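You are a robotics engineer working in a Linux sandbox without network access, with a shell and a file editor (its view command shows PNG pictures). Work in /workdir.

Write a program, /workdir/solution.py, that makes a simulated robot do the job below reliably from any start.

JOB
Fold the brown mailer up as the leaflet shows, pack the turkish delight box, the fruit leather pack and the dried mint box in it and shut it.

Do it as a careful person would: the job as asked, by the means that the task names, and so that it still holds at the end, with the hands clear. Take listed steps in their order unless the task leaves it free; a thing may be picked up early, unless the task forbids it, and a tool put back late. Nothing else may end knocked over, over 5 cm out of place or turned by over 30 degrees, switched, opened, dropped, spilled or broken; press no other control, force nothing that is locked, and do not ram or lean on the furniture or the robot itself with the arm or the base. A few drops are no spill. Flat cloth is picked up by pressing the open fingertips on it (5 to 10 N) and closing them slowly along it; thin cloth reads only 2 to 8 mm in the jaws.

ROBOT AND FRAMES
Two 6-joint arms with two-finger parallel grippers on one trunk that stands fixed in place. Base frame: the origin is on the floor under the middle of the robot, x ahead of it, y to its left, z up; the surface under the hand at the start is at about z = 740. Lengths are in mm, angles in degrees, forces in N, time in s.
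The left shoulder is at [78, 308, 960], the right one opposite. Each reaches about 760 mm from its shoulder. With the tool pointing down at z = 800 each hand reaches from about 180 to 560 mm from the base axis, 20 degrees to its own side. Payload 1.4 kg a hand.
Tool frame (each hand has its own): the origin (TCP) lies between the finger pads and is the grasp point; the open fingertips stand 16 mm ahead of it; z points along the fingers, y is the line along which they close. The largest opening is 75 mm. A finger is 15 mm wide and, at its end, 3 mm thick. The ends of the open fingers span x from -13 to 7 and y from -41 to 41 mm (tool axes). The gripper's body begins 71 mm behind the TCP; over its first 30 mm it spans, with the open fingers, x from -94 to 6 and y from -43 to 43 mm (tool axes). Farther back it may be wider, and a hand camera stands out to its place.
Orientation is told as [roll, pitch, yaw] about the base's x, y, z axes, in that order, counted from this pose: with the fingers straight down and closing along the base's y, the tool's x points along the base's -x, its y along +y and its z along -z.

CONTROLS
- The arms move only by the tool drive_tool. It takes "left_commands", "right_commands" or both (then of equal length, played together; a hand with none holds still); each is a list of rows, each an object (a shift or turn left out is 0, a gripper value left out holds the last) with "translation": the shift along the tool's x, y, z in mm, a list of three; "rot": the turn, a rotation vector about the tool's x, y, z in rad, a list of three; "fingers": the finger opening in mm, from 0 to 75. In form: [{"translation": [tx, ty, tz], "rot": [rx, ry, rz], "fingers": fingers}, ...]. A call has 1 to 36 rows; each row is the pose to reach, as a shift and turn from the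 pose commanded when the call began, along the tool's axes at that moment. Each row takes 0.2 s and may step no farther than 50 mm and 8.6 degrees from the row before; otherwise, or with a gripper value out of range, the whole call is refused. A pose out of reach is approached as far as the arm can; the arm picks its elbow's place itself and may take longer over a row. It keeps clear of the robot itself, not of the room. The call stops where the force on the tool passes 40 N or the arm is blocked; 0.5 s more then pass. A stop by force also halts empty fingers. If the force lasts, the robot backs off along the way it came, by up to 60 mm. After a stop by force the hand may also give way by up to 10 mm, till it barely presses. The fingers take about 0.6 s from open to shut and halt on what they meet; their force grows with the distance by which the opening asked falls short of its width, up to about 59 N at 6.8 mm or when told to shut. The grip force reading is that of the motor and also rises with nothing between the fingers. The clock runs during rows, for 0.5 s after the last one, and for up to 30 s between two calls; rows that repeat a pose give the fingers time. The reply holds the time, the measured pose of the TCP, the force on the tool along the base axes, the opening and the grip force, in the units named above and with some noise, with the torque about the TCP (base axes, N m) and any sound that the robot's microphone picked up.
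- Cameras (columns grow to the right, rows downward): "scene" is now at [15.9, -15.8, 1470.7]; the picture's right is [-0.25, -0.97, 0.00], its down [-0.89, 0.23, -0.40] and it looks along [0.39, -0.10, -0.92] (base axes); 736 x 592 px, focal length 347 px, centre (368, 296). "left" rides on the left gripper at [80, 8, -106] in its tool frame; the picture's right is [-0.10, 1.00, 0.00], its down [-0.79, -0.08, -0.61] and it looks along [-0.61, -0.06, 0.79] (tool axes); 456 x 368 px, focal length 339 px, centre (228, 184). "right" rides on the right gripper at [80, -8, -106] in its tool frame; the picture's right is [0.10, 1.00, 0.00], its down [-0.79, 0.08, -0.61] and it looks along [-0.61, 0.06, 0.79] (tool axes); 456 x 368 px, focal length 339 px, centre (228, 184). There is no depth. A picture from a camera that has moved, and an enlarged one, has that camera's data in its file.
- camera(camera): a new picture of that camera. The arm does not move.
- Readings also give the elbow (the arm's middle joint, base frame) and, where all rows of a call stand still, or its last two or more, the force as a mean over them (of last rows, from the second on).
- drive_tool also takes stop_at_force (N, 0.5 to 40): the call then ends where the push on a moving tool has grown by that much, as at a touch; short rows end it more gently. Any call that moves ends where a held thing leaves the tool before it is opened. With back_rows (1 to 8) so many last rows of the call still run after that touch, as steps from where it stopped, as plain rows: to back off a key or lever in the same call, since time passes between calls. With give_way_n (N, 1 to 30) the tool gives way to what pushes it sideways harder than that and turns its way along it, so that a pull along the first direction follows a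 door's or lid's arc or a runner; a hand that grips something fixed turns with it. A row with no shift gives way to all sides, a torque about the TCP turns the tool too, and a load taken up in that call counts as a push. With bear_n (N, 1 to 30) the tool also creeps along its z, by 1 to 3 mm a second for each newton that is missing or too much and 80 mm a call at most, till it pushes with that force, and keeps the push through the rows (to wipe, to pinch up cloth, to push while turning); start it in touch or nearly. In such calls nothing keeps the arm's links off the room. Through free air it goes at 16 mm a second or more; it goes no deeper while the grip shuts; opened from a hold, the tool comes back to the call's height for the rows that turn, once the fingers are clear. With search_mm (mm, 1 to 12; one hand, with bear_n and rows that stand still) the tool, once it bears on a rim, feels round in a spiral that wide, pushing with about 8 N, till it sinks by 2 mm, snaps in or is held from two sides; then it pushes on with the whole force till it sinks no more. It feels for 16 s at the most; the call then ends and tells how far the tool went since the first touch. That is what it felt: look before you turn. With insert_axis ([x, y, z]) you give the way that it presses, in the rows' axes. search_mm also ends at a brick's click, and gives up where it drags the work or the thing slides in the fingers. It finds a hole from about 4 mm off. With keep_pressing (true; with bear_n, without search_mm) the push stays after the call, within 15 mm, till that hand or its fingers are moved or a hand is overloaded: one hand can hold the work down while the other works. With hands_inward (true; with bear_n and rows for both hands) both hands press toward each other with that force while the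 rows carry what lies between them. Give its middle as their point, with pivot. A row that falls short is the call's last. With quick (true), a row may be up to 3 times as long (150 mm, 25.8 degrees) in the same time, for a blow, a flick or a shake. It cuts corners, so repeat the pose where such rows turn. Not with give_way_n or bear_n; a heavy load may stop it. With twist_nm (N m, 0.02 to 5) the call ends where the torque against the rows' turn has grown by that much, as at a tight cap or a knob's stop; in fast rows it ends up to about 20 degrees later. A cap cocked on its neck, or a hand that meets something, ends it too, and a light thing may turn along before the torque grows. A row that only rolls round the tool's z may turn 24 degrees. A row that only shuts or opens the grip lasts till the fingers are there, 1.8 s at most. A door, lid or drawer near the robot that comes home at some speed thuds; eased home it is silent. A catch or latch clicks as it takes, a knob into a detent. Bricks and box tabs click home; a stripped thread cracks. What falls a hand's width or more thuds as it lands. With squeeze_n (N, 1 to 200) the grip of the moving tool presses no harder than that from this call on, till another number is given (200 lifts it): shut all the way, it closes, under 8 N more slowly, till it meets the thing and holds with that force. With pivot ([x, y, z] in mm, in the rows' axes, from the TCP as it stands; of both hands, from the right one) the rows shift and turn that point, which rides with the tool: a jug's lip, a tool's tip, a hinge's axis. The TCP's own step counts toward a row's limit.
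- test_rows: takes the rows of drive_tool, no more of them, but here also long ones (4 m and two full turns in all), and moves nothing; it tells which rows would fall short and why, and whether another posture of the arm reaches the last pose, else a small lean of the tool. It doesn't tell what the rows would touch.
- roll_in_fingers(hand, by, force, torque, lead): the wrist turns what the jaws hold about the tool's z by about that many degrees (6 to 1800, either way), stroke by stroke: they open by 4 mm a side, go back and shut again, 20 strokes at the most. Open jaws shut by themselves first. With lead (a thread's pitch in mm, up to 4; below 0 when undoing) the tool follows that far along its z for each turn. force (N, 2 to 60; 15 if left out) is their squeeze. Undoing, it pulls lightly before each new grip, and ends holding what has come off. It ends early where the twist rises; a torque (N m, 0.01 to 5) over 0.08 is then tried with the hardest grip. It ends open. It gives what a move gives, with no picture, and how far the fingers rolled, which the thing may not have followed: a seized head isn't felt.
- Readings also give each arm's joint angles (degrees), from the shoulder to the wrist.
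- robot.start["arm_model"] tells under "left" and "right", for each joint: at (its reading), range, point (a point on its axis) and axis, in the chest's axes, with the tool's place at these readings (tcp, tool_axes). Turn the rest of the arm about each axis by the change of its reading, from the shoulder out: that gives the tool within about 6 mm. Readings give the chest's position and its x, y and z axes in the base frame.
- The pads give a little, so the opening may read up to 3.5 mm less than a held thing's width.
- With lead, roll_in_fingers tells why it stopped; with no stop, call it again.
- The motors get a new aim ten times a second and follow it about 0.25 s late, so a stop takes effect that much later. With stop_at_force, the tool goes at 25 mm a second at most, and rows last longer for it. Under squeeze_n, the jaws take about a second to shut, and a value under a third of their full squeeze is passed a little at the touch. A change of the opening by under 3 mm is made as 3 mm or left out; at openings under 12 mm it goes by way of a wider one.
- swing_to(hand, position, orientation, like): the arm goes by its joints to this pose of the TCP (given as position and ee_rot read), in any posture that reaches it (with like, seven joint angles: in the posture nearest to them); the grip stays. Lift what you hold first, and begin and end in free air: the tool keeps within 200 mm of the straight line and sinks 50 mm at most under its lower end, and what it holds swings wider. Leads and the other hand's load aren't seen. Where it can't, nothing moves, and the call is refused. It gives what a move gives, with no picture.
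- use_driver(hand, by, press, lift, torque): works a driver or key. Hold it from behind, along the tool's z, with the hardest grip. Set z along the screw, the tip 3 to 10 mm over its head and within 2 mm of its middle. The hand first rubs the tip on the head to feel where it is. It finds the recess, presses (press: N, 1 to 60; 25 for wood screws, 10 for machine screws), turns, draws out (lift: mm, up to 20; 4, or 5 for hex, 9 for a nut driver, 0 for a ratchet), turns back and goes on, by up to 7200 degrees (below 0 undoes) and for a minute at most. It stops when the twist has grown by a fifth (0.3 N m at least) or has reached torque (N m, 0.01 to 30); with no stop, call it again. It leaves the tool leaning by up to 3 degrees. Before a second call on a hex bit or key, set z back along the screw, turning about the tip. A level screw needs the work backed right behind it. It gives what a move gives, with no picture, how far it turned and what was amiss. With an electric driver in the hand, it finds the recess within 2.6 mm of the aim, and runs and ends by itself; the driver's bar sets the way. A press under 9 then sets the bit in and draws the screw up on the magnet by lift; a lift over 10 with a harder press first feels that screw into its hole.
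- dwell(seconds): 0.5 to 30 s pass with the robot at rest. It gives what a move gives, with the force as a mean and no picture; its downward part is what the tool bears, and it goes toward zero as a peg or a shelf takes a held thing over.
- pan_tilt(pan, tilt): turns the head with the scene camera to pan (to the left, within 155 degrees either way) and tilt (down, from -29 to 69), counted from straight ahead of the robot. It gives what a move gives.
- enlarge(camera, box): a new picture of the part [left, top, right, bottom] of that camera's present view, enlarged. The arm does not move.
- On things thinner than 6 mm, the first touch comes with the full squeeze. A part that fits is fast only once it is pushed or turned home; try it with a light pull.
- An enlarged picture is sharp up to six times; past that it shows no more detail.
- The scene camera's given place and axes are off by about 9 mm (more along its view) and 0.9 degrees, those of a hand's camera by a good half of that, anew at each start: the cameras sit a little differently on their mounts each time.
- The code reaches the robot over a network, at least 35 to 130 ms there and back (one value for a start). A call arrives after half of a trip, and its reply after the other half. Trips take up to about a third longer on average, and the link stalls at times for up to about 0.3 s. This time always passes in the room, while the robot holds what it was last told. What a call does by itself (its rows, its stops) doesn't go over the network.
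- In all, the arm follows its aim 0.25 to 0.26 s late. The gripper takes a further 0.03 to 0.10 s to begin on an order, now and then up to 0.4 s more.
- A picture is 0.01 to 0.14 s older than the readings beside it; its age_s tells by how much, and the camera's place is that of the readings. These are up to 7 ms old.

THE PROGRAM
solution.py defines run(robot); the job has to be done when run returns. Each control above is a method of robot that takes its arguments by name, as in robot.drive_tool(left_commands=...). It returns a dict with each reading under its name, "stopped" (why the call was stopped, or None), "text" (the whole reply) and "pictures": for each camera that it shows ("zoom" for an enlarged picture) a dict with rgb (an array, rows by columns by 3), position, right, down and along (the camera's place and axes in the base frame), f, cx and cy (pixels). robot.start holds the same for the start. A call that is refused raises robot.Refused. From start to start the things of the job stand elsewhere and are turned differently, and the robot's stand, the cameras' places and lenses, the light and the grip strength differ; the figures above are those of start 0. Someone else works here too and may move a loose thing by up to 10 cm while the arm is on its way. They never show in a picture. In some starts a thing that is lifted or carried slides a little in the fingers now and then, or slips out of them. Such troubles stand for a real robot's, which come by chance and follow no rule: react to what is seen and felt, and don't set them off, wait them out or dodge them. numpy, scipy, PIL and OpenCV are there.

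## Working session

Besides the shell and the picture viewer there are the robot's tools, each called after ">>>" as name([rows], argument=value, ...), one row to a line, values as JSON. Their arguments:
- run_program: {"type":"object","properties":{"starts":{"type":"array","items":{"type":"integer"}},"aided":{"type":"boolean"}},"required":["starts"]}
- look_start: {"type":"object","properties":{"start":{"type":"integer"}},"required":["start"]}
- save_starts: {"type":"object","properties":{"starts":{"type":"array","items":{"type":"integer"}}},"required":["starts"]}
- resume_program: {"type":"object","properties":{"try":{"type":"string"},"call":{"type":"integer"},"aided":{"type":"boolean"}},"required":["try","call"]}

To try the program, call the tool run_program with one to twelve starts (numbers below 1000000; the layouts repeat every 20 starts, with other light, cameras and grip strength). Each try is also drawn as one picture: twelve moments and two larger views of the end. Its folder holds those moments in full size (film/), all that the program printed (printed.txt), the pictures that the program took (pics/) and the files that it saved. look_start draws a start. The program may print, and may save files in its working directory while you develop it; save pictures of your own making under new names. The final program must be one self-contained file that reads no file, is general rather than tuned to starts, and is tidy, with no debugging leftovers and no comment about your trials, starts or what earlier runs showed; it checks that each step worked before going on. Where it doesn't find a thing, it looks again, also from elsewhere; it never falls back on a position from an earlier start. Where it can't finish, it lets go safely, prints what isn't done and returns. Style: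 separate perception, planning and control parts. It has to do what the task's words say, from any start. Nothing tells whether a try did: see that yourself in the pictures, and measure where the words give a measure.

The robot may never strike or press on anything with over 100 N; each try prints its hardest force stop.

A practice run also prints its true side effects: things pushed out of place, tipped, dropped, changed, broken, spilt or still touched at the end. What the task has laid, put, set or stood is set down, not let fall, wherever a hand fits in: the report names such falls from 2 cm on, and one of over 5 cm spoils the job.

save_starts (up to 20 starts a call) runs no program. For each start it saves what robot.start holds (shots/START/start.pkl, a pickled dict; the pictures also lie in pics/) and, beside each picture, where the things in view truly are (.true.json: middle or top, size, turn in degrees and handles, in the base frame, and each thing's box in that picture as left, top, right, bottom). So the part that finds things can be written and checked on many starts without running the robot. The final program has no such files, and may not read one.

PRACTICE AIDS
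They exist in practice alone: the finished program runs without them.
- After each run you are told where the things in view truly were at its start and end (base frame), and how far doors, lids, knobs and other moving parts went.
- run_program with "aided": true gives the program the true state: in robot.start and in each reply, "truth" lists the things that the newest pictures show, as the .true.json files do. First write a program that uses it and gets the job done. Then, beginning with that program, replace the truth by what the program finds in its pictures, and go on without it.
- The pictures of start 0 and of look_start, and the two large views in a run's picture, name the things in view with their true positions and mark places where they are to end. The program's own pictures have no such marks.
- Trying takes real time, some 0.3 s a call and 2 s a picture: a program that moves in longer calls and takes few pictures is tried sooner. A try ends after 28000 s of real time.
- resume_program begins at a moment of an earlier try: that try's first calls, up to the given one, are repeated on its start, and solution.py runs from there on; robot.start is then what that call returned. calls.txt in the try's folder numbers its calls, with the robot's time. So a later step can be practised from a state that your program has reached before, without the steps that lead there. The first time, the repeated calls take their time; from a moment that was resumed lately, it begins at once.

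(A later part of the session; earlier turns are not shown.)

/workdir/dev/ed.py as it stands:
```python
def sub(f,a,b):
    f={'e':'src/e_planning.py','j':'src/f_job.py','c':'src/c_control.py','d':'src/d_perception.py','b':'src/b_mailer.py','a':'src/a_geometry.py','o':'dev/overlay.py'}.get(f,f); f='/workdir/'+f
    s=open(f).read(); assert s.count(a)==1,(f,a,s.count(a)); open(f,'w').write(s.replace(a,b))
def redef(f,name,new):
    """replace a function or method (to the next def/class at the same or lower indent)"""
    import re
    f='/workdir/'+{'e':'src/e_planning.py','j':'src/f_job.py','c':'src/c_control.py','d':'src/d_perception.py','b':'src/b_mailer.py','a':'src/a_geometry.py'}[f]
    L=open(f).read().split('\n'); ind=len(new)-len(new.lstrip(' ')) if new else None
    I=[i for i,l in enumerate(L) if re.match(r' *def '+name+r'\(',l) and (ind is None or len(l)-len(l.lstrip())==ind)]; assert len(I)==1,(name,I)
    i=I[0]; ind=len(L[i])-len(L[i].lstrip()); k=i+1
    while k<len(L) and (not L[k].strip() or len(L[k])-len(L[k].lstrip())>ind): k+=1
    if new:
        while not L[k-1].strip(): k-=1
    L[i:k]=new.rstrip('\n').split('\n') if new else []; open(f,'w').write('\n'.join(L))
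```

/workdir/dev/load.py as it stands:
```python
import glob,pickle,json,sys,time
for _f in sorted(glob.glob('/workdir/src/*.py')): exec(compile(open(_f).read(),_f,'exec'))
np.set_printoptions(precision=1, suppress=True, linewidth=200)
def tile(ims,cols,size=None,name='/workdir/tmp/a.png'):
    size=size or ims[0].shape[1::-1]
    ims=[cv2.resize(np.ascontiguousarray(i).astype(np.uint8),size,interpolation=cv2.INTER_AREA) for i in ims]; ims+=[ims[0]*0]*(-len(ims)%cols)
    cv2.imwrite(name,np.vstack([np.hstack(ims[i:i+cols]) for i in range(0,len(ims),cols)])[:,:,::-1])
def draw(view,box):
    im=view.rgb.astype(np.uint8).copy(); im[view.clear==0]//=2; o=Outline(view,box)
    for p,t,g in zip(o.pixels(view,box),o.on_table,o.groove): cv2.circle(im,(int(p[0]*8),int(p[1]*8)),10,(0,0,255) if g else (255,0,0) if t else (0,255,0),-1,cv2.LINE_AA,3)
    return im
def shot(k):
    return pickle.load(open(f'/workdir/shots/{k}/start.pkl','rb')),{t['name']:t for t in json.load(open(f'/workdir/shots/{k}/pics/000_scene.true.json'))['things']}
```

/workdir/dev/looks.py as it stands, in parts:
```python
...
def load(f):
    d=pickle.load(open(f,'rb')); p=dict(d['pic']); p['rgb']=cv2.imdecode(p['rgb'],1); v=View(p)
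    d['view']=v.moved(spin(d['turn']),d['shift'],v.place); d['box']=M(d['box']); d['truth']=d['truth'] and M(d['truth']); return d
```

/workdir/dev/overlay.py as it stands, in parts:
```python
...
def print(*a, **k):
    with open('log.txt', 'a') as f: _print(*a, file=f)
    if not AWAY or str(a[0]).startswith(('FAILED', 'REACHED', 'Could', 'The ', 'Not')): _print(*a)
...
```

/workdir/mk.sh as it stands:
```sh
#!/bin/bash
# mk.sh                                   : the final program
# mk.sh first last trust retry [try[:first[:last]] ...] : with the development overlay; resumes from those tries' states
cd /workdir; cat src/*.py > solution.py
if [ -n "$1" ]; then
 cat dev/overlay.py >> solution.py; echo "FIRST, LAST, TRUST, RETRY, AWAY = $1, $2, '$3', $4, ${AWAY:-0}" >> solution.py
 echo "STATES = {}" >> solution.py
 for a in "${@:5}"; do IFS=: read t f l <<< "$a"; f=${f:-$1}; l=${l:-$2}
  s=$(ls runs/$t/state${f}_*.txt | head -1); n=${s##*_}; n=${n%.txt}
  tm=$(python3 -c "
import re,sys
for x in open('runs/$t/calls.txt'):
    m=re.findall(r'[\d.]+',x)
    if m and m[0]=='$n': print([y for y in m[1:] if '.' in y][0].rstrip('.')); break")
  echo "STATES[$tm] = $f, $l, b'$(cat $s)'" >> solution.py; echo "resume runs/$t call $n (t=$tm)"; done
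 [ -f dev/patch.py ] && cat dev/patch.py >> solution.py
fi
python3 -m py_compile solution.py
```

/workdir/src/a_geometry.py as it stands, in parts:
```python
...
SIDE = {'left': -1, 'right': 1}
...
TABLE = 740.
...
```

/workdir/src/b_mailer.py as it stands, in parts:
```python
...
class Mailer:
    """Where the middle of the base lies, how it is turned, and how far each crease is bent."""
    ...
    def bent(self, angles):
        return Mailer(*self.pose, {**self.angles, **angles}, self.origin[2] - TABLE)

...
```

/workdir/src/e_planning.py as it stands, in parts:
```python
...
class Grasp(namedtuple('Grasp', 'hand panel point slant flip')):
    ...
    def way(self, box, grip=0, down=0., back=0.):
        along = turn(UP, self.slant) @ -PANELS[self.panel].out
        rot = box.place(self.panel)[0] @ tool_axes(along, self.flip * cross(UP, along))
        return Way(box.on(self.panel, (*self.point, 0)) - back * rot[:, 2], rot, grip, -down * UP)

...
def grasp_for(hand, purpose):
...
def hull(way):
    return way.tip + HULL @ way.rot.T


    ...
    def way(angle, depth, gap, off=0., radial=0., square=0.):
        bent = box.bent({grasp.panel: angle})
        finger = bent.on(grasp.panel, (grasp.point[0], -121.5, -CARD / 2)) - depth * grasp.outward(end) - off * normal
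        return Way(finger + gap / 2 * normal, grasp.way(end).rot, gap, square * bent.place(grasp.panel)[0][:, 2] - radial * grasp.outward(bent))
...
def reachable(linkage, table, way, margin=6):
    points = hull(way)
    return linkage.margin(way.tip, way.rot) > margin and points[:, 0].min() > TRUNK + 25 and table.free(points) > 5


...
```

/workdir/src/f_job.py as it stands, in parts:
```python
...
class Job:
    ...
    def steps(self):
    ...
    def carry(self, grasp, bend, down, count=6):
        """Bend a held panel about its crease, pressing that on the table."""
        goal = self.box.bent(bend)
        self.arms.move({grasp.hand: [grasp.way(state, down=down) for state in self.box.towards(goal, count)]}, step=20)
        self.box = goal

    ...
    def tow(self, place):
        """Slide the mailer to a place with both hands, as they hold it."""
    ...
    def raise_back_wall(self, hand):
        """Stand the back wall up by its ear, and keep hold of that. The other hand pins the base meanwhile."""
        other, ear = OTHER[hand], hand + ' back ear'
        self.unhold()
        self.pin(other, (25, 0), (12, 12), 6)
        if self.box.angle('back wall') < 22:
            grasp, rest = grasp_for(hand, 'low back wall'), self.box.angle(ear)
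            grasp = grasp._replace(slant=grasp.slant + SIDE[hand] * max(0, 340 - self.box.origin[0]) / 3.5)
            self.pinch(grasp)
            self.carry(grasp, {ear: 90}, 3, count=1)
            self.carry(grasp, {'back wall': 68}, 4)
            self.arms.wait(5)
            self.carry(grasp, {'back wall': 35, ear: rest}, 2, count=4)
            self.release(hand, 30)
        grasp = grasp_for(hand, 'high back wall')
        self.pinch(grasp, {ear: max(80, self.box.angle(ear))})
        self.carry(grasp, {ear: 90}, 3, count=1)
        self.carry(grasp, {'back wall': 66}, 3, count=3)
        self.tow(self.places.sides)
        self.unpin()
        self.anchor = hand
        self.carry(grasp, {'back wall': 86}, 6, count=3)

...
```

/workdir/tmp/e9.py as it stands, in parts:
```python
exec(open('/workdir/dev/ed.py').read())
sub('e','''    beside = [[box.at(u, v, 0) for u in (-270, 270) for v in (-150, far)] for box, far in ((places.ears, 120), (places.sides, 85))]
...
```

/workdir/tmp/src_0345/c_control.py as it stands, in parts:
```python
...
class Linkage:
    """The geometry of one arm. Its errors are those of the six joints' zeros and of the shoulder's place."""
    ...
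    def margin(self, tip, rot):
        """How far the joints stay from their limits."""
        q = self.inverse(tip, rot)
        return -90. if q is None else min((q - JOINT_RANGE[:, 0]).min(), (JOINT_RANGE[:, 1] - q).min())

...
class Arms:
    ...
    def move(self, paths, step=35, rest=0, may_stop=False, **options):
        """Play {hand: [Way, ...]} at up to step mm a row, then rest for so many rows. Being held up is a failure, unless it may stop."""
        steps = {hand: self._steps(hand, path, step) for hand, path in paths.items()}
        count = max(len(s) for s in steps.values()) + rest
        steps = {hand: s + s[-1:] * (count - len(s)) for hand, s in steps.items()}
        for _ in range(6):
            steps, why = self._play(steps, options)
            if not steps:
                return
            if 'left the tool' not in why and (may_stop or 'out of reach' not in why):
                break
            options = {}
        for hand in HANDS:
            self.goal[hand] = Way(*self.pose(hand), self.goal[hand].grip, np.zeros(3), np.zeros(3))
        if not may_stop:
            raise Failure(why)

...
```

```bash
cd /workdir; sed -n '1,43p' src/e_planning.py; cat > /tmp/q.py <<'EOF'
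exec(open('dev/load.py').read())
L=Linkage('left')
for x,y in ((355,0),(335,0),(320,-40),(308,-50),(300,-50)):
  for div in (3.5,2.5,1.8):
    b=Mailer(x,y,-92,{'left back ear':90}); g=grasp_for('left','low back wall'); g=g._replace(slant=g.slant-max(0,340-x)/div); o=[]
    for B in (0,35,50,68):
        w=g.way(b.bent({'back wall':B}),down=4); P=hull(w); k=P[:,0].argmin(); o.append(f'{P[k][0]:.0f}@{P[k][2]:.0f}/{k} z{P[:-1,2].min()-TABLE:.0f} m{L.margin(w.tip,w.rot):.0f}')
    g=grasp_for('left','high back wall')
    for B in (35,66):
        w=g.way(b.bent({'back wall':B}),down=4); P=hull(w); k=P[:,0].argmin(); o.append(f'H{P[k][0]:.0f}')
    print(x,div,*o,sep=' | ')
EOF
python3 /tmp/q.py; grep -A6 "^10 " runs/114_start103/log.txt | cut -c1-200 | head -4
```

```text
# ================================================================== planning

TRUNK = 150.                                            # the robot's own front
PARKED = vec(-15, -20, 95, 70, 90, 0)                   # joint angles that leave the head camera a free view
# Places of the mailer (x, y, yaw) that the arms can serve, the handiest first:
FRONT_POSES = (362, -80, -90), (362, 80, -90), (390, -100, -90), (425, -120, -90), (362, 150, -90)
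EAR_POSES = (355, 0, -90), (372, 0, -90), (335, 0, -90), (372, -70, -90), (340, 90, -90), (320, -40, -92)
SIDE_POSES = (364, 0, -90), (376, 0, -90)
LID_POSE = 385, 0, -90
LEANS = range(-28, 25, 4)                               # of a hand that takes an item; the positive ones lower its body
PACKING_LEANS = range(-28, 9, 4)
Places = namedtuple('Places', 'front ears sides lid')


class Grasp(namedtuple('Grasp', 'hand panel point slant flip')):
    """A pinch on a panel: the point, the slant from square to the crease, and the side that the hand's camera is on."""

    def way(self, box, grip=0, down=0., back=0.):
        along = turn(UP, self.slant) @ -PANELS[self.panel].out
        rot = box.place(self.panel)[0] @ tool_axes(along, self.flip * cross(UP, along))
        return Way(box.on(self.panel, (*self.point, 0)) - back * rot[:, 2], rot, grip, -down * UP)

    def outward(self, box):
        return box.place(self.panel)[0] @ PANELS[self.panel].out


def grasp_for(hand, purpose):
    panel, (u, v), slant, flip = {
        'front wall': ('front wall', (30, -107), 25, -1),
        'anchor': ('front wall', (46, -101), 47, -1),
        'front ear': (hand + ' front ear', (122, -97), -84, 1),
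        'back ear': (hand + ' back ear', (120, 85), -17, 1),
        'low back wall': (hand + ' back ear', (122, 92), 9, 1),
        'high back wall': (hand + ' back ear', (122, 92), 45, 1),
        'side': (hand + ' inner wall', (205, 0), -15, 1),
        'wing': (hand + ' lid wing', (118, 188), 45, 1),
        'flap': ('tuck flap', (30, 270), -38, 1)}[purpose]
    s = SIDE[hand]
    return Grasp(hand, panel, (s * u, v), s * slant, s * flip)


355 | 3.5 | 372@905/6 z105 m9 | 286@851/6 z111 m66 | 262@814/6 z74 m47 | 223@903/8 z23 m30 | H349 | H266
355 | 2.5 | 372@905/6 z105 m9 | 286@851/6 z111 m66 | 262@814/6 z74 m47 | 223@903/8 z23 m30 | H349 | H266
355 | 1.8 | 372@905/6 z105 m9 | 286@851/6 z111 m66 | 262@814/6 z74 m47 | 223@903/8 z23 m30 | H349 | H266
335 | 3.5 | 355@907/6 z102 m14 | 267@855/6 z115 m63 | 242@818/6 z78 m45 | 206@907/8 z27 m28 | H329 | H246
335 | 2.5 | 356@908/6 z101 m12 | 268@856/6 z116 m64 | 243@819/6 z79 m46 | 208@909/8 z28 m28 | H329 | H246
335 | 1.8 | 358@909/6 z99 m11 | 269@858/6 z118 m65 | 243@821/6 z81 m46 | 209@911/8 z31 m29 | H329 | H246
320 | 3.5 | 350@913/6 z94 m1 | 258@865/6 z125 m61 | 230@829/6 z89 m54 | 201@920/8 z38 m37 | H314 | H231
320 | 2.5 | 356@915/6 z89 m-90 | 261@870/6 z129 m58 | 232@835/6 z95 m56 | 206@926/8 z45 m39 | H314 | H231
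320 | 1.8 | 364@918/6 z83 m-90 | 265@877/6 z131 m53 | 234@843/6 z103 m59 | 210@793/6 z53 m41 | H314 | H231
308 | 3.5 | 347@916/6 z87 m-90 | 250@873/6 z130 m56 | 220@838/6 z98 m57 | 197@929/8 z48 m40 | H302 | H219
308 | 2.5 | 356@919/6 z79 m-90 | 256@881/6 z131 m51 | 224@847/6 z107 m61 | 198@797/6 z57 m43 | H302 | H219
308 | 1.8 | 369@923/6 z69 m-90 | 265@891/6 z133 m45 | 229@859/6 z119 m65 | 200@811/6 z71 m47 | H302 | H219
300 | 3.5 | 344@918/6 z82 m-90 | 246@878/6 z131 m54 | 215@844/6 z104 m58 | 190@794/6 z54 m41 | H294 | H211
300 | 2.5 | 356@922/6 z73 m-90 | 253@887/6 z133 m48 | 219@855/6 z115 m62 | 191@806/6 z66 m44 | H294 | H211
300 | 1.8 | 372@925/6 z59 m-90 | 265@899/6 z134 m40 | 227@869/6 z129 m60 | 194@822/6 z82 m49 | H294 | H211
10 lock the right side t=700
  [295] unhold:1473<raise_back_wall:1825 [308.2 -50.3 -92.5] t0 F=85 err [2.1 0.3 0.3] F-1
  [297] pin:1477<raise_back_wall:1826 [308.2 -50.3 -92.5] t0 err [2.1 0.3 0.3] 
   SHORT 302 carry:1440<raise_back_wall:1832 left  row 11 (row 11: the arm would meet the robot's body; short by 3.0 mm and 2.0 degrees)
```

```bash
cd /workdir; cat > /tmp/q.py <<'EOF'
exec(open('dev/load.py').read())
L=Linkage('left')
for x,y in ((372,-70),(340,90),(320,-40),(308,-50),(298,-50)):
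    b=Mailer(x,y,-92,{'left back ear':90}); g=grasp_for('left','low back wall'); o=[]
    for B in (0,20,35,45,50):
        w=g.way(b.bent({'back wall':B}),down=4); P=hull(w); k=P[:,0].argmin(); o.append(f'{P[k][0]:.0f}@{P[k][2]:.0f}/{k} w{P[8][0]:.0f} m{L.margin(w.tip,w.rot):.0f}')
    print(x,*o,sep=' | ')
EOF
python3 /tmp/q.py
```

```text
372 | 389@905/6 w510 m-90 | 335@881/6 w424 m36 | 303@851/6 w359 m61 | 286@827/6 w319 m65 | 279@814/6 w300 m62
340 | 357@905/6 w478 m23 | 303@881/6 w392 m55 | 271@851/6 w327 m50 | 254@827/6 w287 m37 | 247@814/6 w268 m31
320 | 337@905/6 w458 m15 | 283@881/6 w372 m48 | 251@851/6 w307 m66 | 234@827/6 w267 m54 | 227@814/6 w248 m49
308 | 325@905/6 w446 m17 | 271@881/6 w360 m48 | 239@851/6 w295 m65 | 222@827/6 w255 m54 | 215@814/6 w236 m49
298 | 315@905/6 w436 m19 | 261@881/6 w350 m49 | 229@851/6 w285 m63 | 212@827/6 w245 m53 | 205@814/6 w226 m48
```

```bash
cd /workdir; cat > /tmp/e.py <<'EOF'
exec(open('dev/ed.py').read())
sub('j','''            grasp = grasp._replace(slant=grasp.slant + SIDE[hand] * max(0, 340 - self.box.origin[0]) / 3.5)
''','')
sub('j','''            self.carry(grasp, {'back wall': 68}, 4)
''','''            self.carry(grasp, {'back wall': 48}, 4, count=4)
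            self.tow(self.places.sides)
            self.carry(grasp, {'back wall': 68}, 4, count=2)
''')
sub('e','TRUNK + 25 and','TRUNK + 36 and')
sub('c','''            options = {}
''','''            for hand in re.findall(r"(left|right) hand[^)]*robot's body", why):
                steps[hand] = [way._replace(tip=way.tip + (12, 0, 0)) for way in steps[hand]]
            options = {}
''')
sub('c','''then rest for so many rows. Being held up is a failure, unless it may stop."""''','''then rest for so many rows.

        A path that comes too near the trunk is shifted away from it. Being held up is a failure, unless it may stop."""''')
EOF
python3 /tmp/e.py; cat tmp/it.py; python3 tmp/it.py "range(20)" 0 2>&1 | cut -c1-220
```

```text
__name__='x'; exec(open('/workdir/tmp/room.py').read())
LL={h:Linkage(h) for h in HANDS}; rng=np.random.default_rng(0)
for k in eval(sys.argv[1]):
    tb=table(k); P=work_places(tb); b0=Mailer(*TB[k][0][2]); busy=busy_area(tb,b0,P); I={n:p+rng.normal(0,float(sys.argv[2]),3)*(1,1,.3) for n,p in TB[k][0][3].items()}; out=[]; t0=time.time()
    for _ in range(6):
            way=[it for it in ITEMS if sample(busy, cells(block(it, I[it.name]))).min()<12]
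            if not way: break
            try:
                it,ps=next_aside(LL,tb,busy,I,way); L=LL[hand_for(I[it.name])]
                for n in range(4):
                    g=item_grasp(L,tb,I[it.name],ps)
                    if g: break
                    I[it.name][:2]+=120*unit(vec(380,150)-I[it.name][:2]); out.append('pull')
                p=I[it.name]=ps[g[1]]
                g2=item_grasp(L,tb,p,PACKING_LEANS); out.append(f'{it.name[0]} {len(ps)} {g[1]}->{p.astype(int)} c{sample(busy, cells(block(it,p))).min():.0f} {g2 and g2[1]}')
            except (Failure,TypeError) as f: out.append(str(f)); break
    print(k,*out,f'{time.time()-t0:.0f}s',sep=' | ')
0 | d 14 0->[405 405  90] c62 0 | f 14 0->[315 420  90] c70 0 | t 14 0->[495 375  90] c57 0 | 3s
1 | d 14 0->[405 375  90] c72 0 | f 14 -16->[315 375  90] c64 0 | pull | t 14 0->[495 375  90] c57 0 | 4s
2 | d 14 0->[405 375  90] c72 0 | f 14 0->[315 375  90] c64 0 | pull | t 14 0->[495 375  90] c57 0 | 4s
3 | f 14 0->[495 390  90] c55 0 | t 14 0->[405 495 120] c63 0 | d 14 0->[300 480 120] c62 0 | 3s
4 | t 14 0->[465 420 120] c55 0 | d 14 0->[360 495 120] c78 0 | f 14 -12->[555 450 120] c113 0 | 4s
5 | t 14 0->[405 375  90] c57 0 | f 14 0->[510 390  90] c81 0 | 2s
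6 | d 14 0->[405 375  90] c72 0 | t 14 -16->[315 375  90] c57 0 | f 14 -28->[495 375  90] c64 0 | 4s
7 | t 14 0->[450 405  90] c87 0 | 1s
8 | d 14 0->[405 375  90] c72 0 | pull | f 14 0->[315 375  90] c64 0 | t 14 -16->[495 375  90] c57 0 | 4s
9 | f 14 0->[495 390  90] c55 0 | t 14 0->[405 495 120] c63 0 | d 14 0->[300 480 120] c62 0 | 4s
10 | pull | d 3 -20->[615 315 210] c117 -20 | pull | pull | t 1 -28->[645 180 180] c90 -28 | 11s
11 | f 14 0->[405 375  90] c64 0 | d 14 0->[495 375  90] c72 0 | t 14 -16->[405 495 120] c171 0 | 5s
12 | t 14 0->[450 480  90] c56 0 | f 14 0->[330 480 120] c55 0 | d 14 0->[540 390  90] c58 0 | 4s
13 | d 14 0->[405 375  90] c72 0 | t 14 0->[315 375  90] c57 0 | f 14 -20->[495 375  90] c64 0 | 4s
14 | d 14 24->[450 465  90] c57 0 | f 14 0->[345 480 120] c55 0 | t 14 0->[540 420  90] c56 0 | 4s
15 | d 14 0->[405 405  90] c62 0 | f 14 -20->[495 375  90] c64 0 | t 14 -20->[300 420 120] c56 0 | 4s
16 | f 14 0->[405 420  90] c70 0 | d 14 0->[315 405  90] c62 0 | t 14 0->[510 375  90] c59 0 | 6s
17 | d 14 0->[405 375  90] c72 0 | f 14 -24->[495 375  90] c64 0 | 3s
18 | d 14 0->[405 375  90] c72 0 | t 14 0->[315 375  90] c57 0 | f 14 0->[495 375  90] c64 0 | 4s
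19 | d 14 8->[450 465  90] c57 0 | f 14 0->[345 480 120] c55 0 | t 14 0->[540 405  90] c67 0 | 4s
```

```bash
cd /workdir; AWAY=1 ./mk.sh 0 19 vision 1; cp -r src tmp/src_1130
```

```text
(no output)
```

>>> run_program(starts=[120,121,122,125,126,127,131,138,130,134,137,143], aided=true)

```text
start 120: the program ran to its end; ended at 1500 s after 589 calls; force stops 0; side effects: none; picture: runs/129_start120/film.png
truly, at the start (base frame, mm): brown mailer middle [317.0, -238.0, 741.0], turned -83.0 degrees; turkish delight box middle [453.0, 137.0, 751.0], turned -158.0 degrees; brown mailer inside top [321.0, -238.0, 743.0], turned -83.0 degrees; fruit leather pack middle [398.0, -13.0, 749.0], turned 68.0 degrees; dried mint box middle [286.0, 123.0, 749.0], turned -118.0 degrees; brown mailer front wall middle [229.0, -248.0, 741.0], turned to 0.0 degrees (shut 90.0, open 0.0); brown mailer back wall middle [406.0, -228.0, 741.0], turned to -0.0 degrees (shut 90.0, open 0.0); brown mailer right outer wall middle [332.0, -363.0, 741.0], turned to -0.0 degrees (shut 90.0, open 0.0); brown mailer right front ear middle [244.0, -363.0, 741.0], turned to -0.0 degrees (shut 90.0, open 0.0); brown mailer left outer wall middle [302.0, -113.0, 741.0], turned to -0.0 degrees (shut 90.0, open 0.0); brown mailer left front ear middle [217.0, -134.0, 741.0], turned to -0.0 degrees (shut 90.0, open 0.0); brown mailer right back ear middle [418.0, -342.0, 741.0], turned to 0.0 degrees (shut 90.0, open 0.0); brown mailer right wall top middle [336.0, -399.0, 741.0], turned to 0.0 degrees (shut 90.0, open 0.0); brown mailer left back ear middle [391.0, -114.0, 741.0], turned to 0.0 degrees (shut 90.0, open 0.0); brown mailer left wall top middle [298.0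, -77.0, 741.0], turned to 0.0 degrees (shut 90.0, open 0.0); brown mailer lid middle [492.0, -218.0, 741.0], turned to -0.0 degrees (shut 90.0, open 0.0)
truly, at the end (base frame, mm): brown mailer middle [385.0, -11.0, 741.0], turned -92.0 degrees; dried mint box middle [392.0, -2.0, 792.0], turned 89.0 degrees; brown mailer right wall top middle [382.0, -102.0, 807.0], turned to 78.6 degrees (shut 90.0, open 0.0); brown mailer left wall top middle [387.0, 79.0, 807.0], turned to 85.3 degrees (shut 90.0, open 0.0); brown mailer right outer wall middle [382.0, -105.0, 774.0], turned to 89.7 degrees (shut 90.0, open 0.0); brown mailer right inner wall middle [382.0, -98.0, 776.0], turned to 100.7 degrees (shut 90.0, open 0.0); brown mailer left outer wall middle [388.0, 82.0, 774.0], turned to 89.6 degrees (shut 90.0, open 0.0); brown mailer right lid wing middle [383.0, -89.0, 781.0], turned to 99.9 degrees (shut 90.0, open 0.0); brown mailer left inner wall middle [387.0, 75.0, 775.0], turned to 94.0 degrees (shut 90.0, open 0.0); brown mailer left lid wing middle [388.0, 67.0, 781.0], turned to 99.4 degrees (shut 90.0, open 0.0); brown mailer lid middle [385.0, -11.0, 804.0], turned to 91.3 degrees (shut 90.0, open 0.0); brown mailer front wall middle [328.0, -10.0, 774.0], turned to 89.3 degrees (shut 90.0, open 0.0); brown mailer tuck flap middle [331.0, -10.0, 773.0], turned to 88.3 degrees (shut 90.0, open 0.0); brown mailer back wall middle [440.0, -13.0, 774.0], turned to 91.1 degrees (shut 90.0, open 0.0); mailer leaflet middle [738.0, -309.0, 873.0], turned -85.0 degrees
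truly, parts that move: brown mailer front wall turns from 90 (shut) to 0 (open) degrees: 0 at the start, 0 to 148 on the way, 89.3 at the end; brown mailer back wall turns from 90 (shut) to 0 (open) degrees: -0 at the start, -10.7 to 91.2 on the way, 91.1 at the end; brown mailer right outer wall turns from 90 (shut) to 0 (open) degrees: -0 at the start, -0 to 90.5 on the way, 89.7 at the end; brown mailer right front ear turns from 90 (shut) to 0 (open) degrees: -0 at the start, -27.3 to 138.3 on the way, 89.5 at the end; brown mailer left outer wall turns from 90 (shut) to 0 (open) degrees: -0 at the start, -5.2 to 90.5 on the way, 89.6 at the end; brown mailer left front ear turns from 90 (shut) to 0 (open) degrees: -0 at the start, -27.3 to 138.7 on the way, 89.5 at the end; brown mailer right back ear turns from 90 (shut) to 0 (open) degrees: 0 at the start, 0 to 124 on the way, 89.5 at the end; brown mailer right wall top turns from 90 (shut) to 0 (open) degrees: 0 at the start, -0.1 to 80.3 on the way, 78.6 at the end
REACHED 19 t=1500

start 121: the program ran to its end; ended at 1315 s after 552 calls; force stops 0; side effects: none; picture: runs/129_start121/film.png
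truly, at the start (base frame, mm): brown mailer middle [326.0, -112.0, 741.0], turned -99.0 degrees; turkish delight box middle [628.0, -1.0, 751.0], turned 85.0 degrees; brown mailer inside top [330.0, -112.0, 743.0], turned -99.0 degrees; fruit leather pack middle [519.0, 47.0, 749.0], turned 124.0 degrees; dried mint box middle [420.0, 210.0, 749.0], turned 102.0 degrees; brown mailer left inner wall middle [357.0, 83.0, 741.0], turned to 0.0 degrees (shut 90.0, open 0.0); brown mailer left wall top middle [351.0, 48.0, 741.0], turned to 0.0 degrees (shut 90.0, open 0.0); brown mailer front wall middle [238.0, -98.0, 741.0], turned to -0.0 degrees (shut 90.0, open 0.0); brown mailer back wall middle [414.0, -125.0, 741.0], turned to -0.0 degrees (shut 90.0, open 0.0); brown mailer left outer wall middle [345.0, 13.0, 741.0], turned to -0.0 degrees (shut 90.0, open 0.0); brown mailer left front ear middle [257.0, 16.0, 741.0], turned to -0.0 degrees (shut 90.0, open 0.0); brown mailer right outer wall middle [306.0, -236.0, 741.0], turned to -0.0 degrees (shut 90.0, open 0.0); brown mailer right front ear middle [221.0, -211.0, 741.0], turned to -0.0 degrees (shut 90.0, open 0.0); brown mailer right back ear middle [394.0, -239.0, 741.0], turned to 0.0 degrees (shut 90.0, open 0.0); brown mailer left back ear middle [430.0, -12.0, 741.0], turned to 0.0 degrees (shut 90.0, open 0.0); brown mailer right wall top middle [301.0, -271.0, 741.0], turned to 0.0 degrees (shut 90.0, open 0.0)
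truly, at the end (base frame, mm): 
truly, parts that move: brown mailer left inner wall turns from 90 (shut) to 0 (open) degrees: 0 at the start, 0 to 123.7 on the way, 98.6 at the end; brown mailer left wall top turns from 90 (shut) to 0 (open) degrees: 0 at the start, 0 to 81.9 on the way, 80.7 at the end; brown mailer front wall turns from 90 (shut) to 0 (open) degrees: -0 at the start, -0 to 146.5 on the way, 90 at the end; brown mailer back wall turns from 90 (shut) to 0 (open) degrees: -0 at the start, -3.8 to 90.2 on the way, 89.5 at the end; brown mailer left outer wall turns from 90 (shut) to 0 (open) degrees: -0 at the start, -7 to 90.5 on the way, 89.6 at the end; brown mailer left front ear turns from 90 (shut) to 0 (open) degrees: -0 at the start, -23.1 to 138 on the way, 89.5 at the end; brown mailer right outer wall turns from 90 (shut) to 0 (open) degrees: -0 at the start, -1.8 to 90.5 on the way, 89.6 at the end; brown mailer right front ear turns from 90 (shut) to 0 (open) degrees: -0 at the start, -23.1 to 138.8 on the way, 89.5 at the end
Could not put the things aside: the turkish delight box has slipped out of the fingers.
Could not pack the dried mint box: the dried mint box has slipped out of the fingers.
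Could not pack the dried mint box: the dried mint box has slipped out of the fingers.
Could not pack the dried mint box: the mailer is not seen clearly.
Could not pack the dried mint box: the mailer is not seen clearly.

start 122: the program ran to its end; ended at 1516 s after 604 calls; force stops 1, the hardest at 40 N; side effects: none; picture: runs/129_start122/film.png
truly, at the start (base frame, mm): brown mailer middle [331.0, -126.0, 741.0], turned -108.0 degrees; turkish delight box middle [601.0, 68.0, 751.0], turned -82.0 degrees; brown mailer inside top [335.0, -127.0, 743.0], turned -108.0 degrees; fruit leather pack middle [485.0, 133.0, 749.0], turned -136.0 degrees; dried mint box middle [359.0, 171.0, 749.0], turned -12.0 degrees; brown mailer back wall middle [416.0, -153.0, 741.0], turned to -0.0 degrees (shut 90.0, open 0.0); brown mailer right back ear middle [380.0, -262.0, 741.0], turned to 0.0 degrees (shut 90.0, open 0.0); brown mailer right outer wall middle [293.0, -246.0, 741.0], turned to -0.0 degrees (shut 90.0, open 0.0); brown mailer left inner wall middle [392.0, 62.0, 741.0], turned to 0.0 degrees (shut 90.0, open 0.0); brown mailer front wall middle [247.0, -98.0, 741.0], turned to 0.0 degrees (shut 90.0, open 0.0); brown mailer lid middle [499.0, -180.0, 741.0], turned to -0.0 degrees (shut 90.0, open 0.0); brown mailer right wall top middle [282.0, -280.0, 741.0], turned to 0.0 degrees (shut 90.0, open 0.0); brown mailer left back ear middle [450.0, -43.0, 741.0], turned to 0.0 degrees (shut 90.0, open 0.0); brown mailer left outer wall middle [370.0, -6.0, 741.0], turned to -0.0 degrees (shut 90.0, open 0.0); brown mailer right front ear middle [213.0, -208.0, 741.0], turned to -0.0 degrees (shut 90.0, open 0.0); brown mailer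 left wall top middle [381.0, 28.0, 741.0], turned to 0.0 degrees (shut 90.0, open 0.0)
truly, at the end (base frame, mm): brown mailer middle [389.0, 4.0, 741.0], turned -91.0 degrees; dried mint box middle [399.0, 7.0, 792.0], turned 89.0 degrees; brown mailer left wall top middle [391.0, 94.0, 807.0], turned to 80.3 degrees (shut 90.0, open 0.0); brown mailer right wall top middle [388.0, -86.0, 807.0], turned to 78.7 degrees (shut 90.0, open 0.0); brown mailer left outer wall middle [391.0, 97.0, 774.0], turned to 89.7 degrees (shut 90.0, open 0.0); brown mailer right outer wall middle [388.0, -90.0, 774.0], turned to 89.7 degrees (shut 90.0, open 0.0); brown mailer left inner wall middle [391.0, 90.0, 776.0], turned to 99.0 degrees (shut 90.0, open 0.0); brown mailer right inner wall middle [388.0, -83.0, 776.0], turned to 100.6 degrees (shut 90.0, open 0.0); brown mailer left lid wing middle [392.0, 82.0, 781.0], turned to 99.6 degrees (shut 90.0, open 0.0); brown mailer right lid wing middle [389.0, -74.0, 780.0], turned to 99.5 degrees (shut 90.0, open 0.0); brown mailer lid middle [390.0, 4.0, 804.0], turned to 91.5 degrees (shut 90.0, open 0.0); brown mailer front wall middle [332.0, 5.0, 774.0], turned to 89.3 degrees (shut 90.0, open 0.0); brown mailer tuck flap middle [336.0, 5.0, 773.0], turned to 88.1 degrees (shut 90.0, open 0.0); brown mailer back wall middle [445.0, 3.0, 774.0], turned to 90.9 degrees (shut 90.0, open 0.0)
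truly, parts that move: brown mailer back wall turns from 90 (shut) to 0 (open) degrees: -0 at the start, -11.5 to 91.2 on the way, 90.9 at the end; brown mailer right back ear turns from 90 (shut) to 0 (open) degrees: 0 at the start, 0 to 123.4 on the way, 89.5 at the end; brown mailer right outer wall turns from 90 (shut) to 0 (open) degrees: -0 at the start, -2.7 to 90.4 on the way, 89.7 at the end; brown mailer left inner wall turns from 90 (shut) to 0 (open) degrees: 0 at the start, 0 to 122.9 on the way, 99 at the end; brown mailer front wall turns from 90 (shut) to 0 (open) degrees: 0 at the start, 0 to 143.2 on the way, 89.3 at the end; brown mailer lid turns from 90 (shut) to 0 (open) degrees: -0 at the start, -22.5 to 91.5 on the way, 91.5 at the end; brown mailer right wall top turns from 90 (shut) to 0 (open) degrees: 0 at the start, 0 to 80.2 on the way, 78.7 at the end; brown mailer left back ear turns from 90 (shut) to 0 (open) degrees: 0 at the start, 0 to 124.8 on the way, 89.5 at the end
Could not crease the left side: stopped in row 3 (right hand): the force on the tool passed its limit at 40 N (the readings are from after the stop); the commanded pose is now the measured one.
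REACHED 19 t=1516

start 125: the program ran to its end; ended at 1441 s after 583 calls; force stops 2, the hardest at 40 N; side effects: none; picture: runs/129_start125/film.png
truly, at the start (base frame, mm): brown mailer middle [407.0, -175.0, 741.0], turned -71.0 degrees; turkish delight box middle [411.0, 254.0, 751.0], turned -12.0 degrees; brown mailer inside top [411.0, -174.0, 743.0], turned -71.0 degrees; fruit leather pack middle [535.0, 106.0, 749.0], turned 77.0 degrees; dried mint box middle [524.0, 259.0, 749.0], turned 64.0 degrees; brown mailer left front ear middle [287.0, -95.0, 741.0], turned to -0.0 degrees (shut 90.0, open 0.0); brown mailer left outer wall middle [366.0, -56.0, 741.0], turned to -0.0 degrees (shut 90.0, open 0.0); brown mailer left wall top middle [355.0, -22.0, 741.0], turned to 0.0 degrees (shut 90.0, open 0.0); brown mailer left inner wall middle [343.0, 11.0, 741.0], turned to 0.0 degrees (shut 90.0, open 0.0); brown mailer front wall middle [323.0, -204.0, 741.0], turned to 0.0 degrees (shut 90.0, open 0.0); brown mailer left back ear middle [453.0, -38.0, 741.0], turned to 0.0 degrees (shut 90.0, open 0.0); brown mailer back wall middle [491.0, -147.0, 741.0], turned to -0.0 degrees (shut 90.0, open 0.0); brown mailer right front ear middle [361.0, -312.0, 741.0], turned to -0.0 degrees (shut 90.0, open 0.0); brown mailer right outer wall middle [447.0, -295.0, 741.0], turned to -0.0 degrees (shut 90.0, open 0.0); brown mailer left lid wing middle [540.0, -18.0, 741.0], turned to 0.0 degrees (shut 90.0, open 0.0); brown mailer lid middle [574.0, -118.0, 741.0], turned to -0.0 degrees (shut 90.0, open 0.0)
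truly, at the end (base frame, mm): dried mint box middle [391.0, -4.0, 792.0], turned -92.0 degrees; brown mailer left wall top middle [388.0, 82.0, 807.0], turned to 81.1 degrees (shut 90.0, open 0.0); brown mailer right wall top middle [380.0, -98.0, 807.0], turned to 78.5 degrees (shut 90.0, open 0.0); brown mailer left outer wall middle [388.0, 85.0, 774.0], turned to 89.6 degrees (shut 90.0, open 0.0); brown mailer right outer wall middle [380.0, -102.0, 774.0], turned to 89.7 degrees (shut 90.0, open 0.0); brown mailer left inner wall middle [388.0, 78.0, 776.0], turned to 98.2 degrees (shut 90.0, open 0.0); brown mailer right inner wall middle [380.0, -95.0, 776.0], turned to 100.8 degrees (shut 90.0, open 0.0); brown mailer left lid wing middle [389.0, 70.0, 780.0], turned to 99.3 degrees (shut 90.0, open 0.0); brown mailer right lid wing middle [382.0, -86.0, 780.0], turned to 99.6 degrees (shut 90.0, open 0.0); brown mailer lid middle [385.0, -8.0, 804.0], turned to 91.5 degrees (shut 90.0, open 0.0); brown mailer front wall middle [327.0, -6.0, 774.0], turned to 89.3 degrees (shut 90.0, open 0.0); brown mailer tuck flap middle [330.0, -6.0, 773.0], turned to 88.1 degrees (shut 90.0, open 0.0); brown mailer back wall middle [440.0, -11.0, 774.0], turned to 90.9 degrees (shut 90.0, open 0.0)
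truly, parts that move: brown mailer left front ear turns from 90 (shut) to 0 (open) degrees: -0 at the start, -31.5 to 137.2 on the way, 89.5 at the end; brown mailer left outer wall turns from 90 (shut) to 0 (open) degrees: -0 at the start, -3.2 to 90.5 on the way, 89.6 at the end; brown mailer left wall top turns from 90 (shut) to 0 (open) degrees: 0 at the start, -0.1 to 82.7 on the way, 81.1 at the end; brown mailer left inner wall turns from 90 (shut) to 0 (open) degrees: 0 at the start, 0 to 122.8 on the way, 98.2 at the end; brown mailer front wall turns from 90 (shut) to 0 (open) degrees: 0 at the start, 0 to 149.5 on the way, 89.3 at the end; brown mailer left back ear turns from 90 (shut) to 0 (open) degrees: 0 at the start, 0 to 122.3 on the way, 89.5 at the end; brown mailer back wall turns from 90 (shut) to 0 (open) degrees: -0 at the start, -10.7 to 91.2 on the way, 90.9 at the end; brown mailer right front ear turns from 90 (shut) to 0 (open) degrees: -0 at the start, -31.5 to 138.2 on the way, 89.5 at the end
Could not fold the front wall: stopped in row 2 (right hand): the force on the tool passed its limit at 40 N (the readings are from after the stop); the commanded pose is now the measured one.
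Could not fold the front wall: stopped in row 2 (right hand): the force on the tool passed its limit at 40 N (the readings are from after the stop); the commanded pose is now the measured one.
REACHED 19 t=1440

start 126: the program ran to its end; ended at 1498 s after 612 calls; force stops 1, the hardest at 40 N; side effects: none; picture: runs/129_start126/film.png
truly, at the start (base frame, mm): brown mailer middle [412.0, -325.0, 741.0], turned -126.0 degrees; turkish delight box middle [534.0, 83.0, 751.0], turned -53.0 degrees; brown mailer inside top [415.0, -327.0, 743.0], turned -126.0 degrees; fruit leather pack middle [531.0, -17.0, 749.0], turned 177.0 degrees; dried mint box middle [319.0, 1.0, 749.0], turned -28.0 degrees; brown mailer front wall middle [340.0, -273.0, 741.0], turned to 0.0 degrees (shut 90.0, open 0.0); brown mailer right front ear middle [273.0, -366.0, 741.0], turned to -0.0 degrees (shut 90.0, open 0.0); brown mailer left front ear middle [409.0, -180.0, 741.0], turned to -0.0 degrees (shut 90.0, open 0.0); brown mailer right outer wall middle [337.0, -427.0, 741.0], turned to -0.0 degrees (shut 90.0, open 0.0); brown mailer right wall top middle [316.0, -456.0, 741.0], turned to 0.0 degrees (shut 90.0, open 0.0); brown mailer left outer wall middle [486.0, -223.0, 741.0], turned to -0.0 degrees (shut 90.0, open 0.0); brown mailer right inner wall middle [296.0, -484.0, 741.0], turned to 0.0 degrees (shut 90.0, open 0.0); brown mailer back wall middle [484.0, -377.0, 741.0], turned to -0.0 degrees (shut 90.0, open 0.0); brown mailer left wall top middle [507.0, -194.0, 741.0], turned to 0.0 degrees (shut 90.0, open 0.0); brown mailer right back ear middle [415.0, -470.0, 741.0], turned to 0.0 degrees (shut 90.0, open 0.0); brown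 mailer left inner wall middle [528.0, -166.0, 741.0], turned to 0.0 degrees (shut 90.0, open 0.0)
truly, at the end (base frame, mm): brown mailer middle [381.0, -4.0, 741.0], turned -92.0 degrees; dried mint box middle [386.0, -1.0, 792.0], turned 90.0 degrees; brown mailer left wall top middle [384.0, 86.0, 807.0], turned to 78.6 degrees (shut 90.0, open 0.0); brown mailer right wall top middle [378.0, -94.0, 807.0], turned to 79.3 degrees (shut 90.0, open 0.0); brown mailer left outer wall middle [384.0, 90.0, 774.0], turned to 89.7 degrees (shut 90.0, open 0.0); brown mailer right outer wall middle [378.0, -97.0, 774.0], turned to 89.7 degrees (shut 90.0, open 0.0); brown mailer left inner wall middle [384.0, 82.0, 776.0], turned to 100.6 degrees (shut 90.0, open 0.0); brown mailer right inner wall middle [378.0, -90.0, 776.0], turned to 100.0 degrees (shut 90.0, open 0.0); brown mailer left lid wing middle [385.0, 74.0, 781.0], turned to 99.5 degrees (shut 90.0, open 0.0); brown mailer right lid wing middle [380.0, -82.0, 780.0], turned to 99.4 degrees (shut 90.0, open 0.0); brown mailer lid middle [381.0, -4.0, 804.0], turned to 91.5 degrees (shut 90.0, open 0.0); brown mailer front wall middle [324.0, -2.0, 774.0], turned to 89.3 degrees (shut 90.0, open 0.0); brown mailer tuck flap middle [327.0, -2.0, 773.0], turned to 88.1 degrees (shut 90.0, open 0.0); brown mailer back wall middle [437.0, -6.0, 774.0], turned to 90.9 degrees (shut 90.0, open 0.0)
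truly, parts that move: brown mailer front wall turns from 90 (shut) to 0 (open) degrees: 0 at the start, 0 to 146 on the way, 89.3 at the end; brown mailer right front ear turns from 90 (shut) to 0 (open) degrees: -0 at the start, -21.6 to 138.2 on the way, 89.5 at the end; brown mailer left front ear turns from 90 (shut) to 0 (open) degrees: -0 at the start, -21.6 to 137.6 on the way, 89.5 at the end; brown mailer right outer wall turns from 90 (shut) to 0 (open) degrees: -0 at the start, -0.3 to 90.5 on the way, 89.7 at the end; brown mailer right wall top turns from 90 (shut) to 0 (open) degrees: 0 at the start, -0.1 to 81 on the way, 79.3 at the end; brown mailer left outer wall turns from 90 (shut) to 0 (open) degrees: -0 at the start, -3.6 to 90.5 on the way, 89.7 at the end; brown mailer right inner wall turns from 90 (shut) to 0 (open) degrees: 0 at the start, 0 to 123.2 on the way, 100 at the end; brown mailer back wall turns from 90 (shut) to 0 (open) degrees: -0 at the start, -6.3 to 91.2 on the way, 90.9 at the end
Could not fold the front wall: stopped in row 2 (right hand): the force on the tool passed its limit at 40 N (the readings are from after the stop); the commanded pose is now the measured one.
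REACHED 19 t=1498

start 127: the program ran to its end; ended at 1375 s after 546 calls; force stops 0; side effects: none; picture: runs/129_start127/film.png
truly, at the start (base frame, mm): brown mailer middle [322.0, -32.0, 741.0], turned -76.0 degrees; turkish delight box middle [512.0, 265.0, 751.0], turned 23.0 degrees; brown mailer inside top [326.0, -31.0, 743.0], turned -76.0 degrees; fruit leather pack middle [563.0, 176.0, 749.0], turned 8.0 degrees; dried mint box middle [366.0, 329.0, 749.0], turned 113.0 degrees; brown mailer front wall middle [236.0, -53.0, 741.0], turned to 0.0 degrees (shut 90.0, open 0.0); brown mailer right front ear middle [265.0, -165.0, 741.0], turned to -0.0 degrees (shut 90.0, open 0.0); brown mailer left front ear middle [210.0, 59.0, 741.0], turned to -0.0 degrees (shut 90.0, open 0.0); brown mailer right outer wall middle [352.0, -155.0, 741.0], turned to -0.0 degrees (shut 90.0, open 0.0); brown mailer left inner wall middle [276.0, 159.0, 741.0], turned to 0.0 degrees (shut 90.0, open 0.0); brown mailer left outer wall middle [293.0, 90.0, 741.0], turned to -0.0 degrees (shut 90.0, open 0.0); brown mailer back wall middle [409.0, -11.0, 741.0], turned to -0.0 degrees (shut 90.0, open 0.0); brown mailer right wall top middle [361.0, -189.0, 741.0], turned to 0.0 degrees (shut 90.0, open 0.0); brown mailer left wall top middle [284.0, 125.0, 741.0], turned to 0.0 degrees (shut 90.0, open 0.0); brown mailer right back ear middle [435.0, -123.0, 741.0], turned to 0.0 degrees (shut 90.0, open 0.0); brown mailer left back ear middle [380.0, 100.0, 741.0], turned to 0.0 degrees (shut 90.0, open 0.0)
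truly, at the end (base frame, mm): brown mailer middle [388.0, -10.0, 741.0], turned -92.0 degrees; dried mint box middle [395.0, -7.0, 792.0], turned 88.0 degrees; brown mailer right wall top middle [384.0, -100.0, 807.0], turned to 79.5 degrees (shut 90.0, open 0.0); brown mailer left wall top middle [392.0, 80.0, 807.0], turned to 79.1 degrees (shut 90.0, open 0.0); brown mailer right outer wall middle [384.0, -103.0, 774.0], turned to 89.7 degrees (shut 90.0, open 0.0); brown mailer right inner wall middle [385.0, -96.0, 776.0], turned to 99.8 degrees (shut 90.0, open 0.0); brown mailer left outer wall middle [392.0, 84.0, 774.0], turned to 89.7 degrees (shut 90.0, open 0.0); brown mailer right lid wing middle [386.0, -88.0, 780.0], turned to 99.6 degrees (shut 90.0, open 0.0); brown mailer left inner wall middle [392.0, 77.0, 776.0], turned to 100.2 degrees (shut 90.0, open 0.0); brown mailer left lid wing middle [393.0, 68.0, 781.0], turned to 99.6 degrees (shut 90.0, open 0.0); brown mailer lid middle [389.0, -10.0, 804.0], turned to 91.5 degrees (shut 90.0, open 0.0); brown mailer front wall middle [331.0, -7.0, 774.0], turned to 89.3 degrees (shut 90.0, open 0.0); brown mailer tuck flap middle [335.0, -7.0, 773.0], turned to 88.1 degrees (shut 90.0, open 0.0); brown mailer back wall middle [444.0, -12.0, 774.0], turned to 90.9 degrees (shut 90.0, open 0.0)
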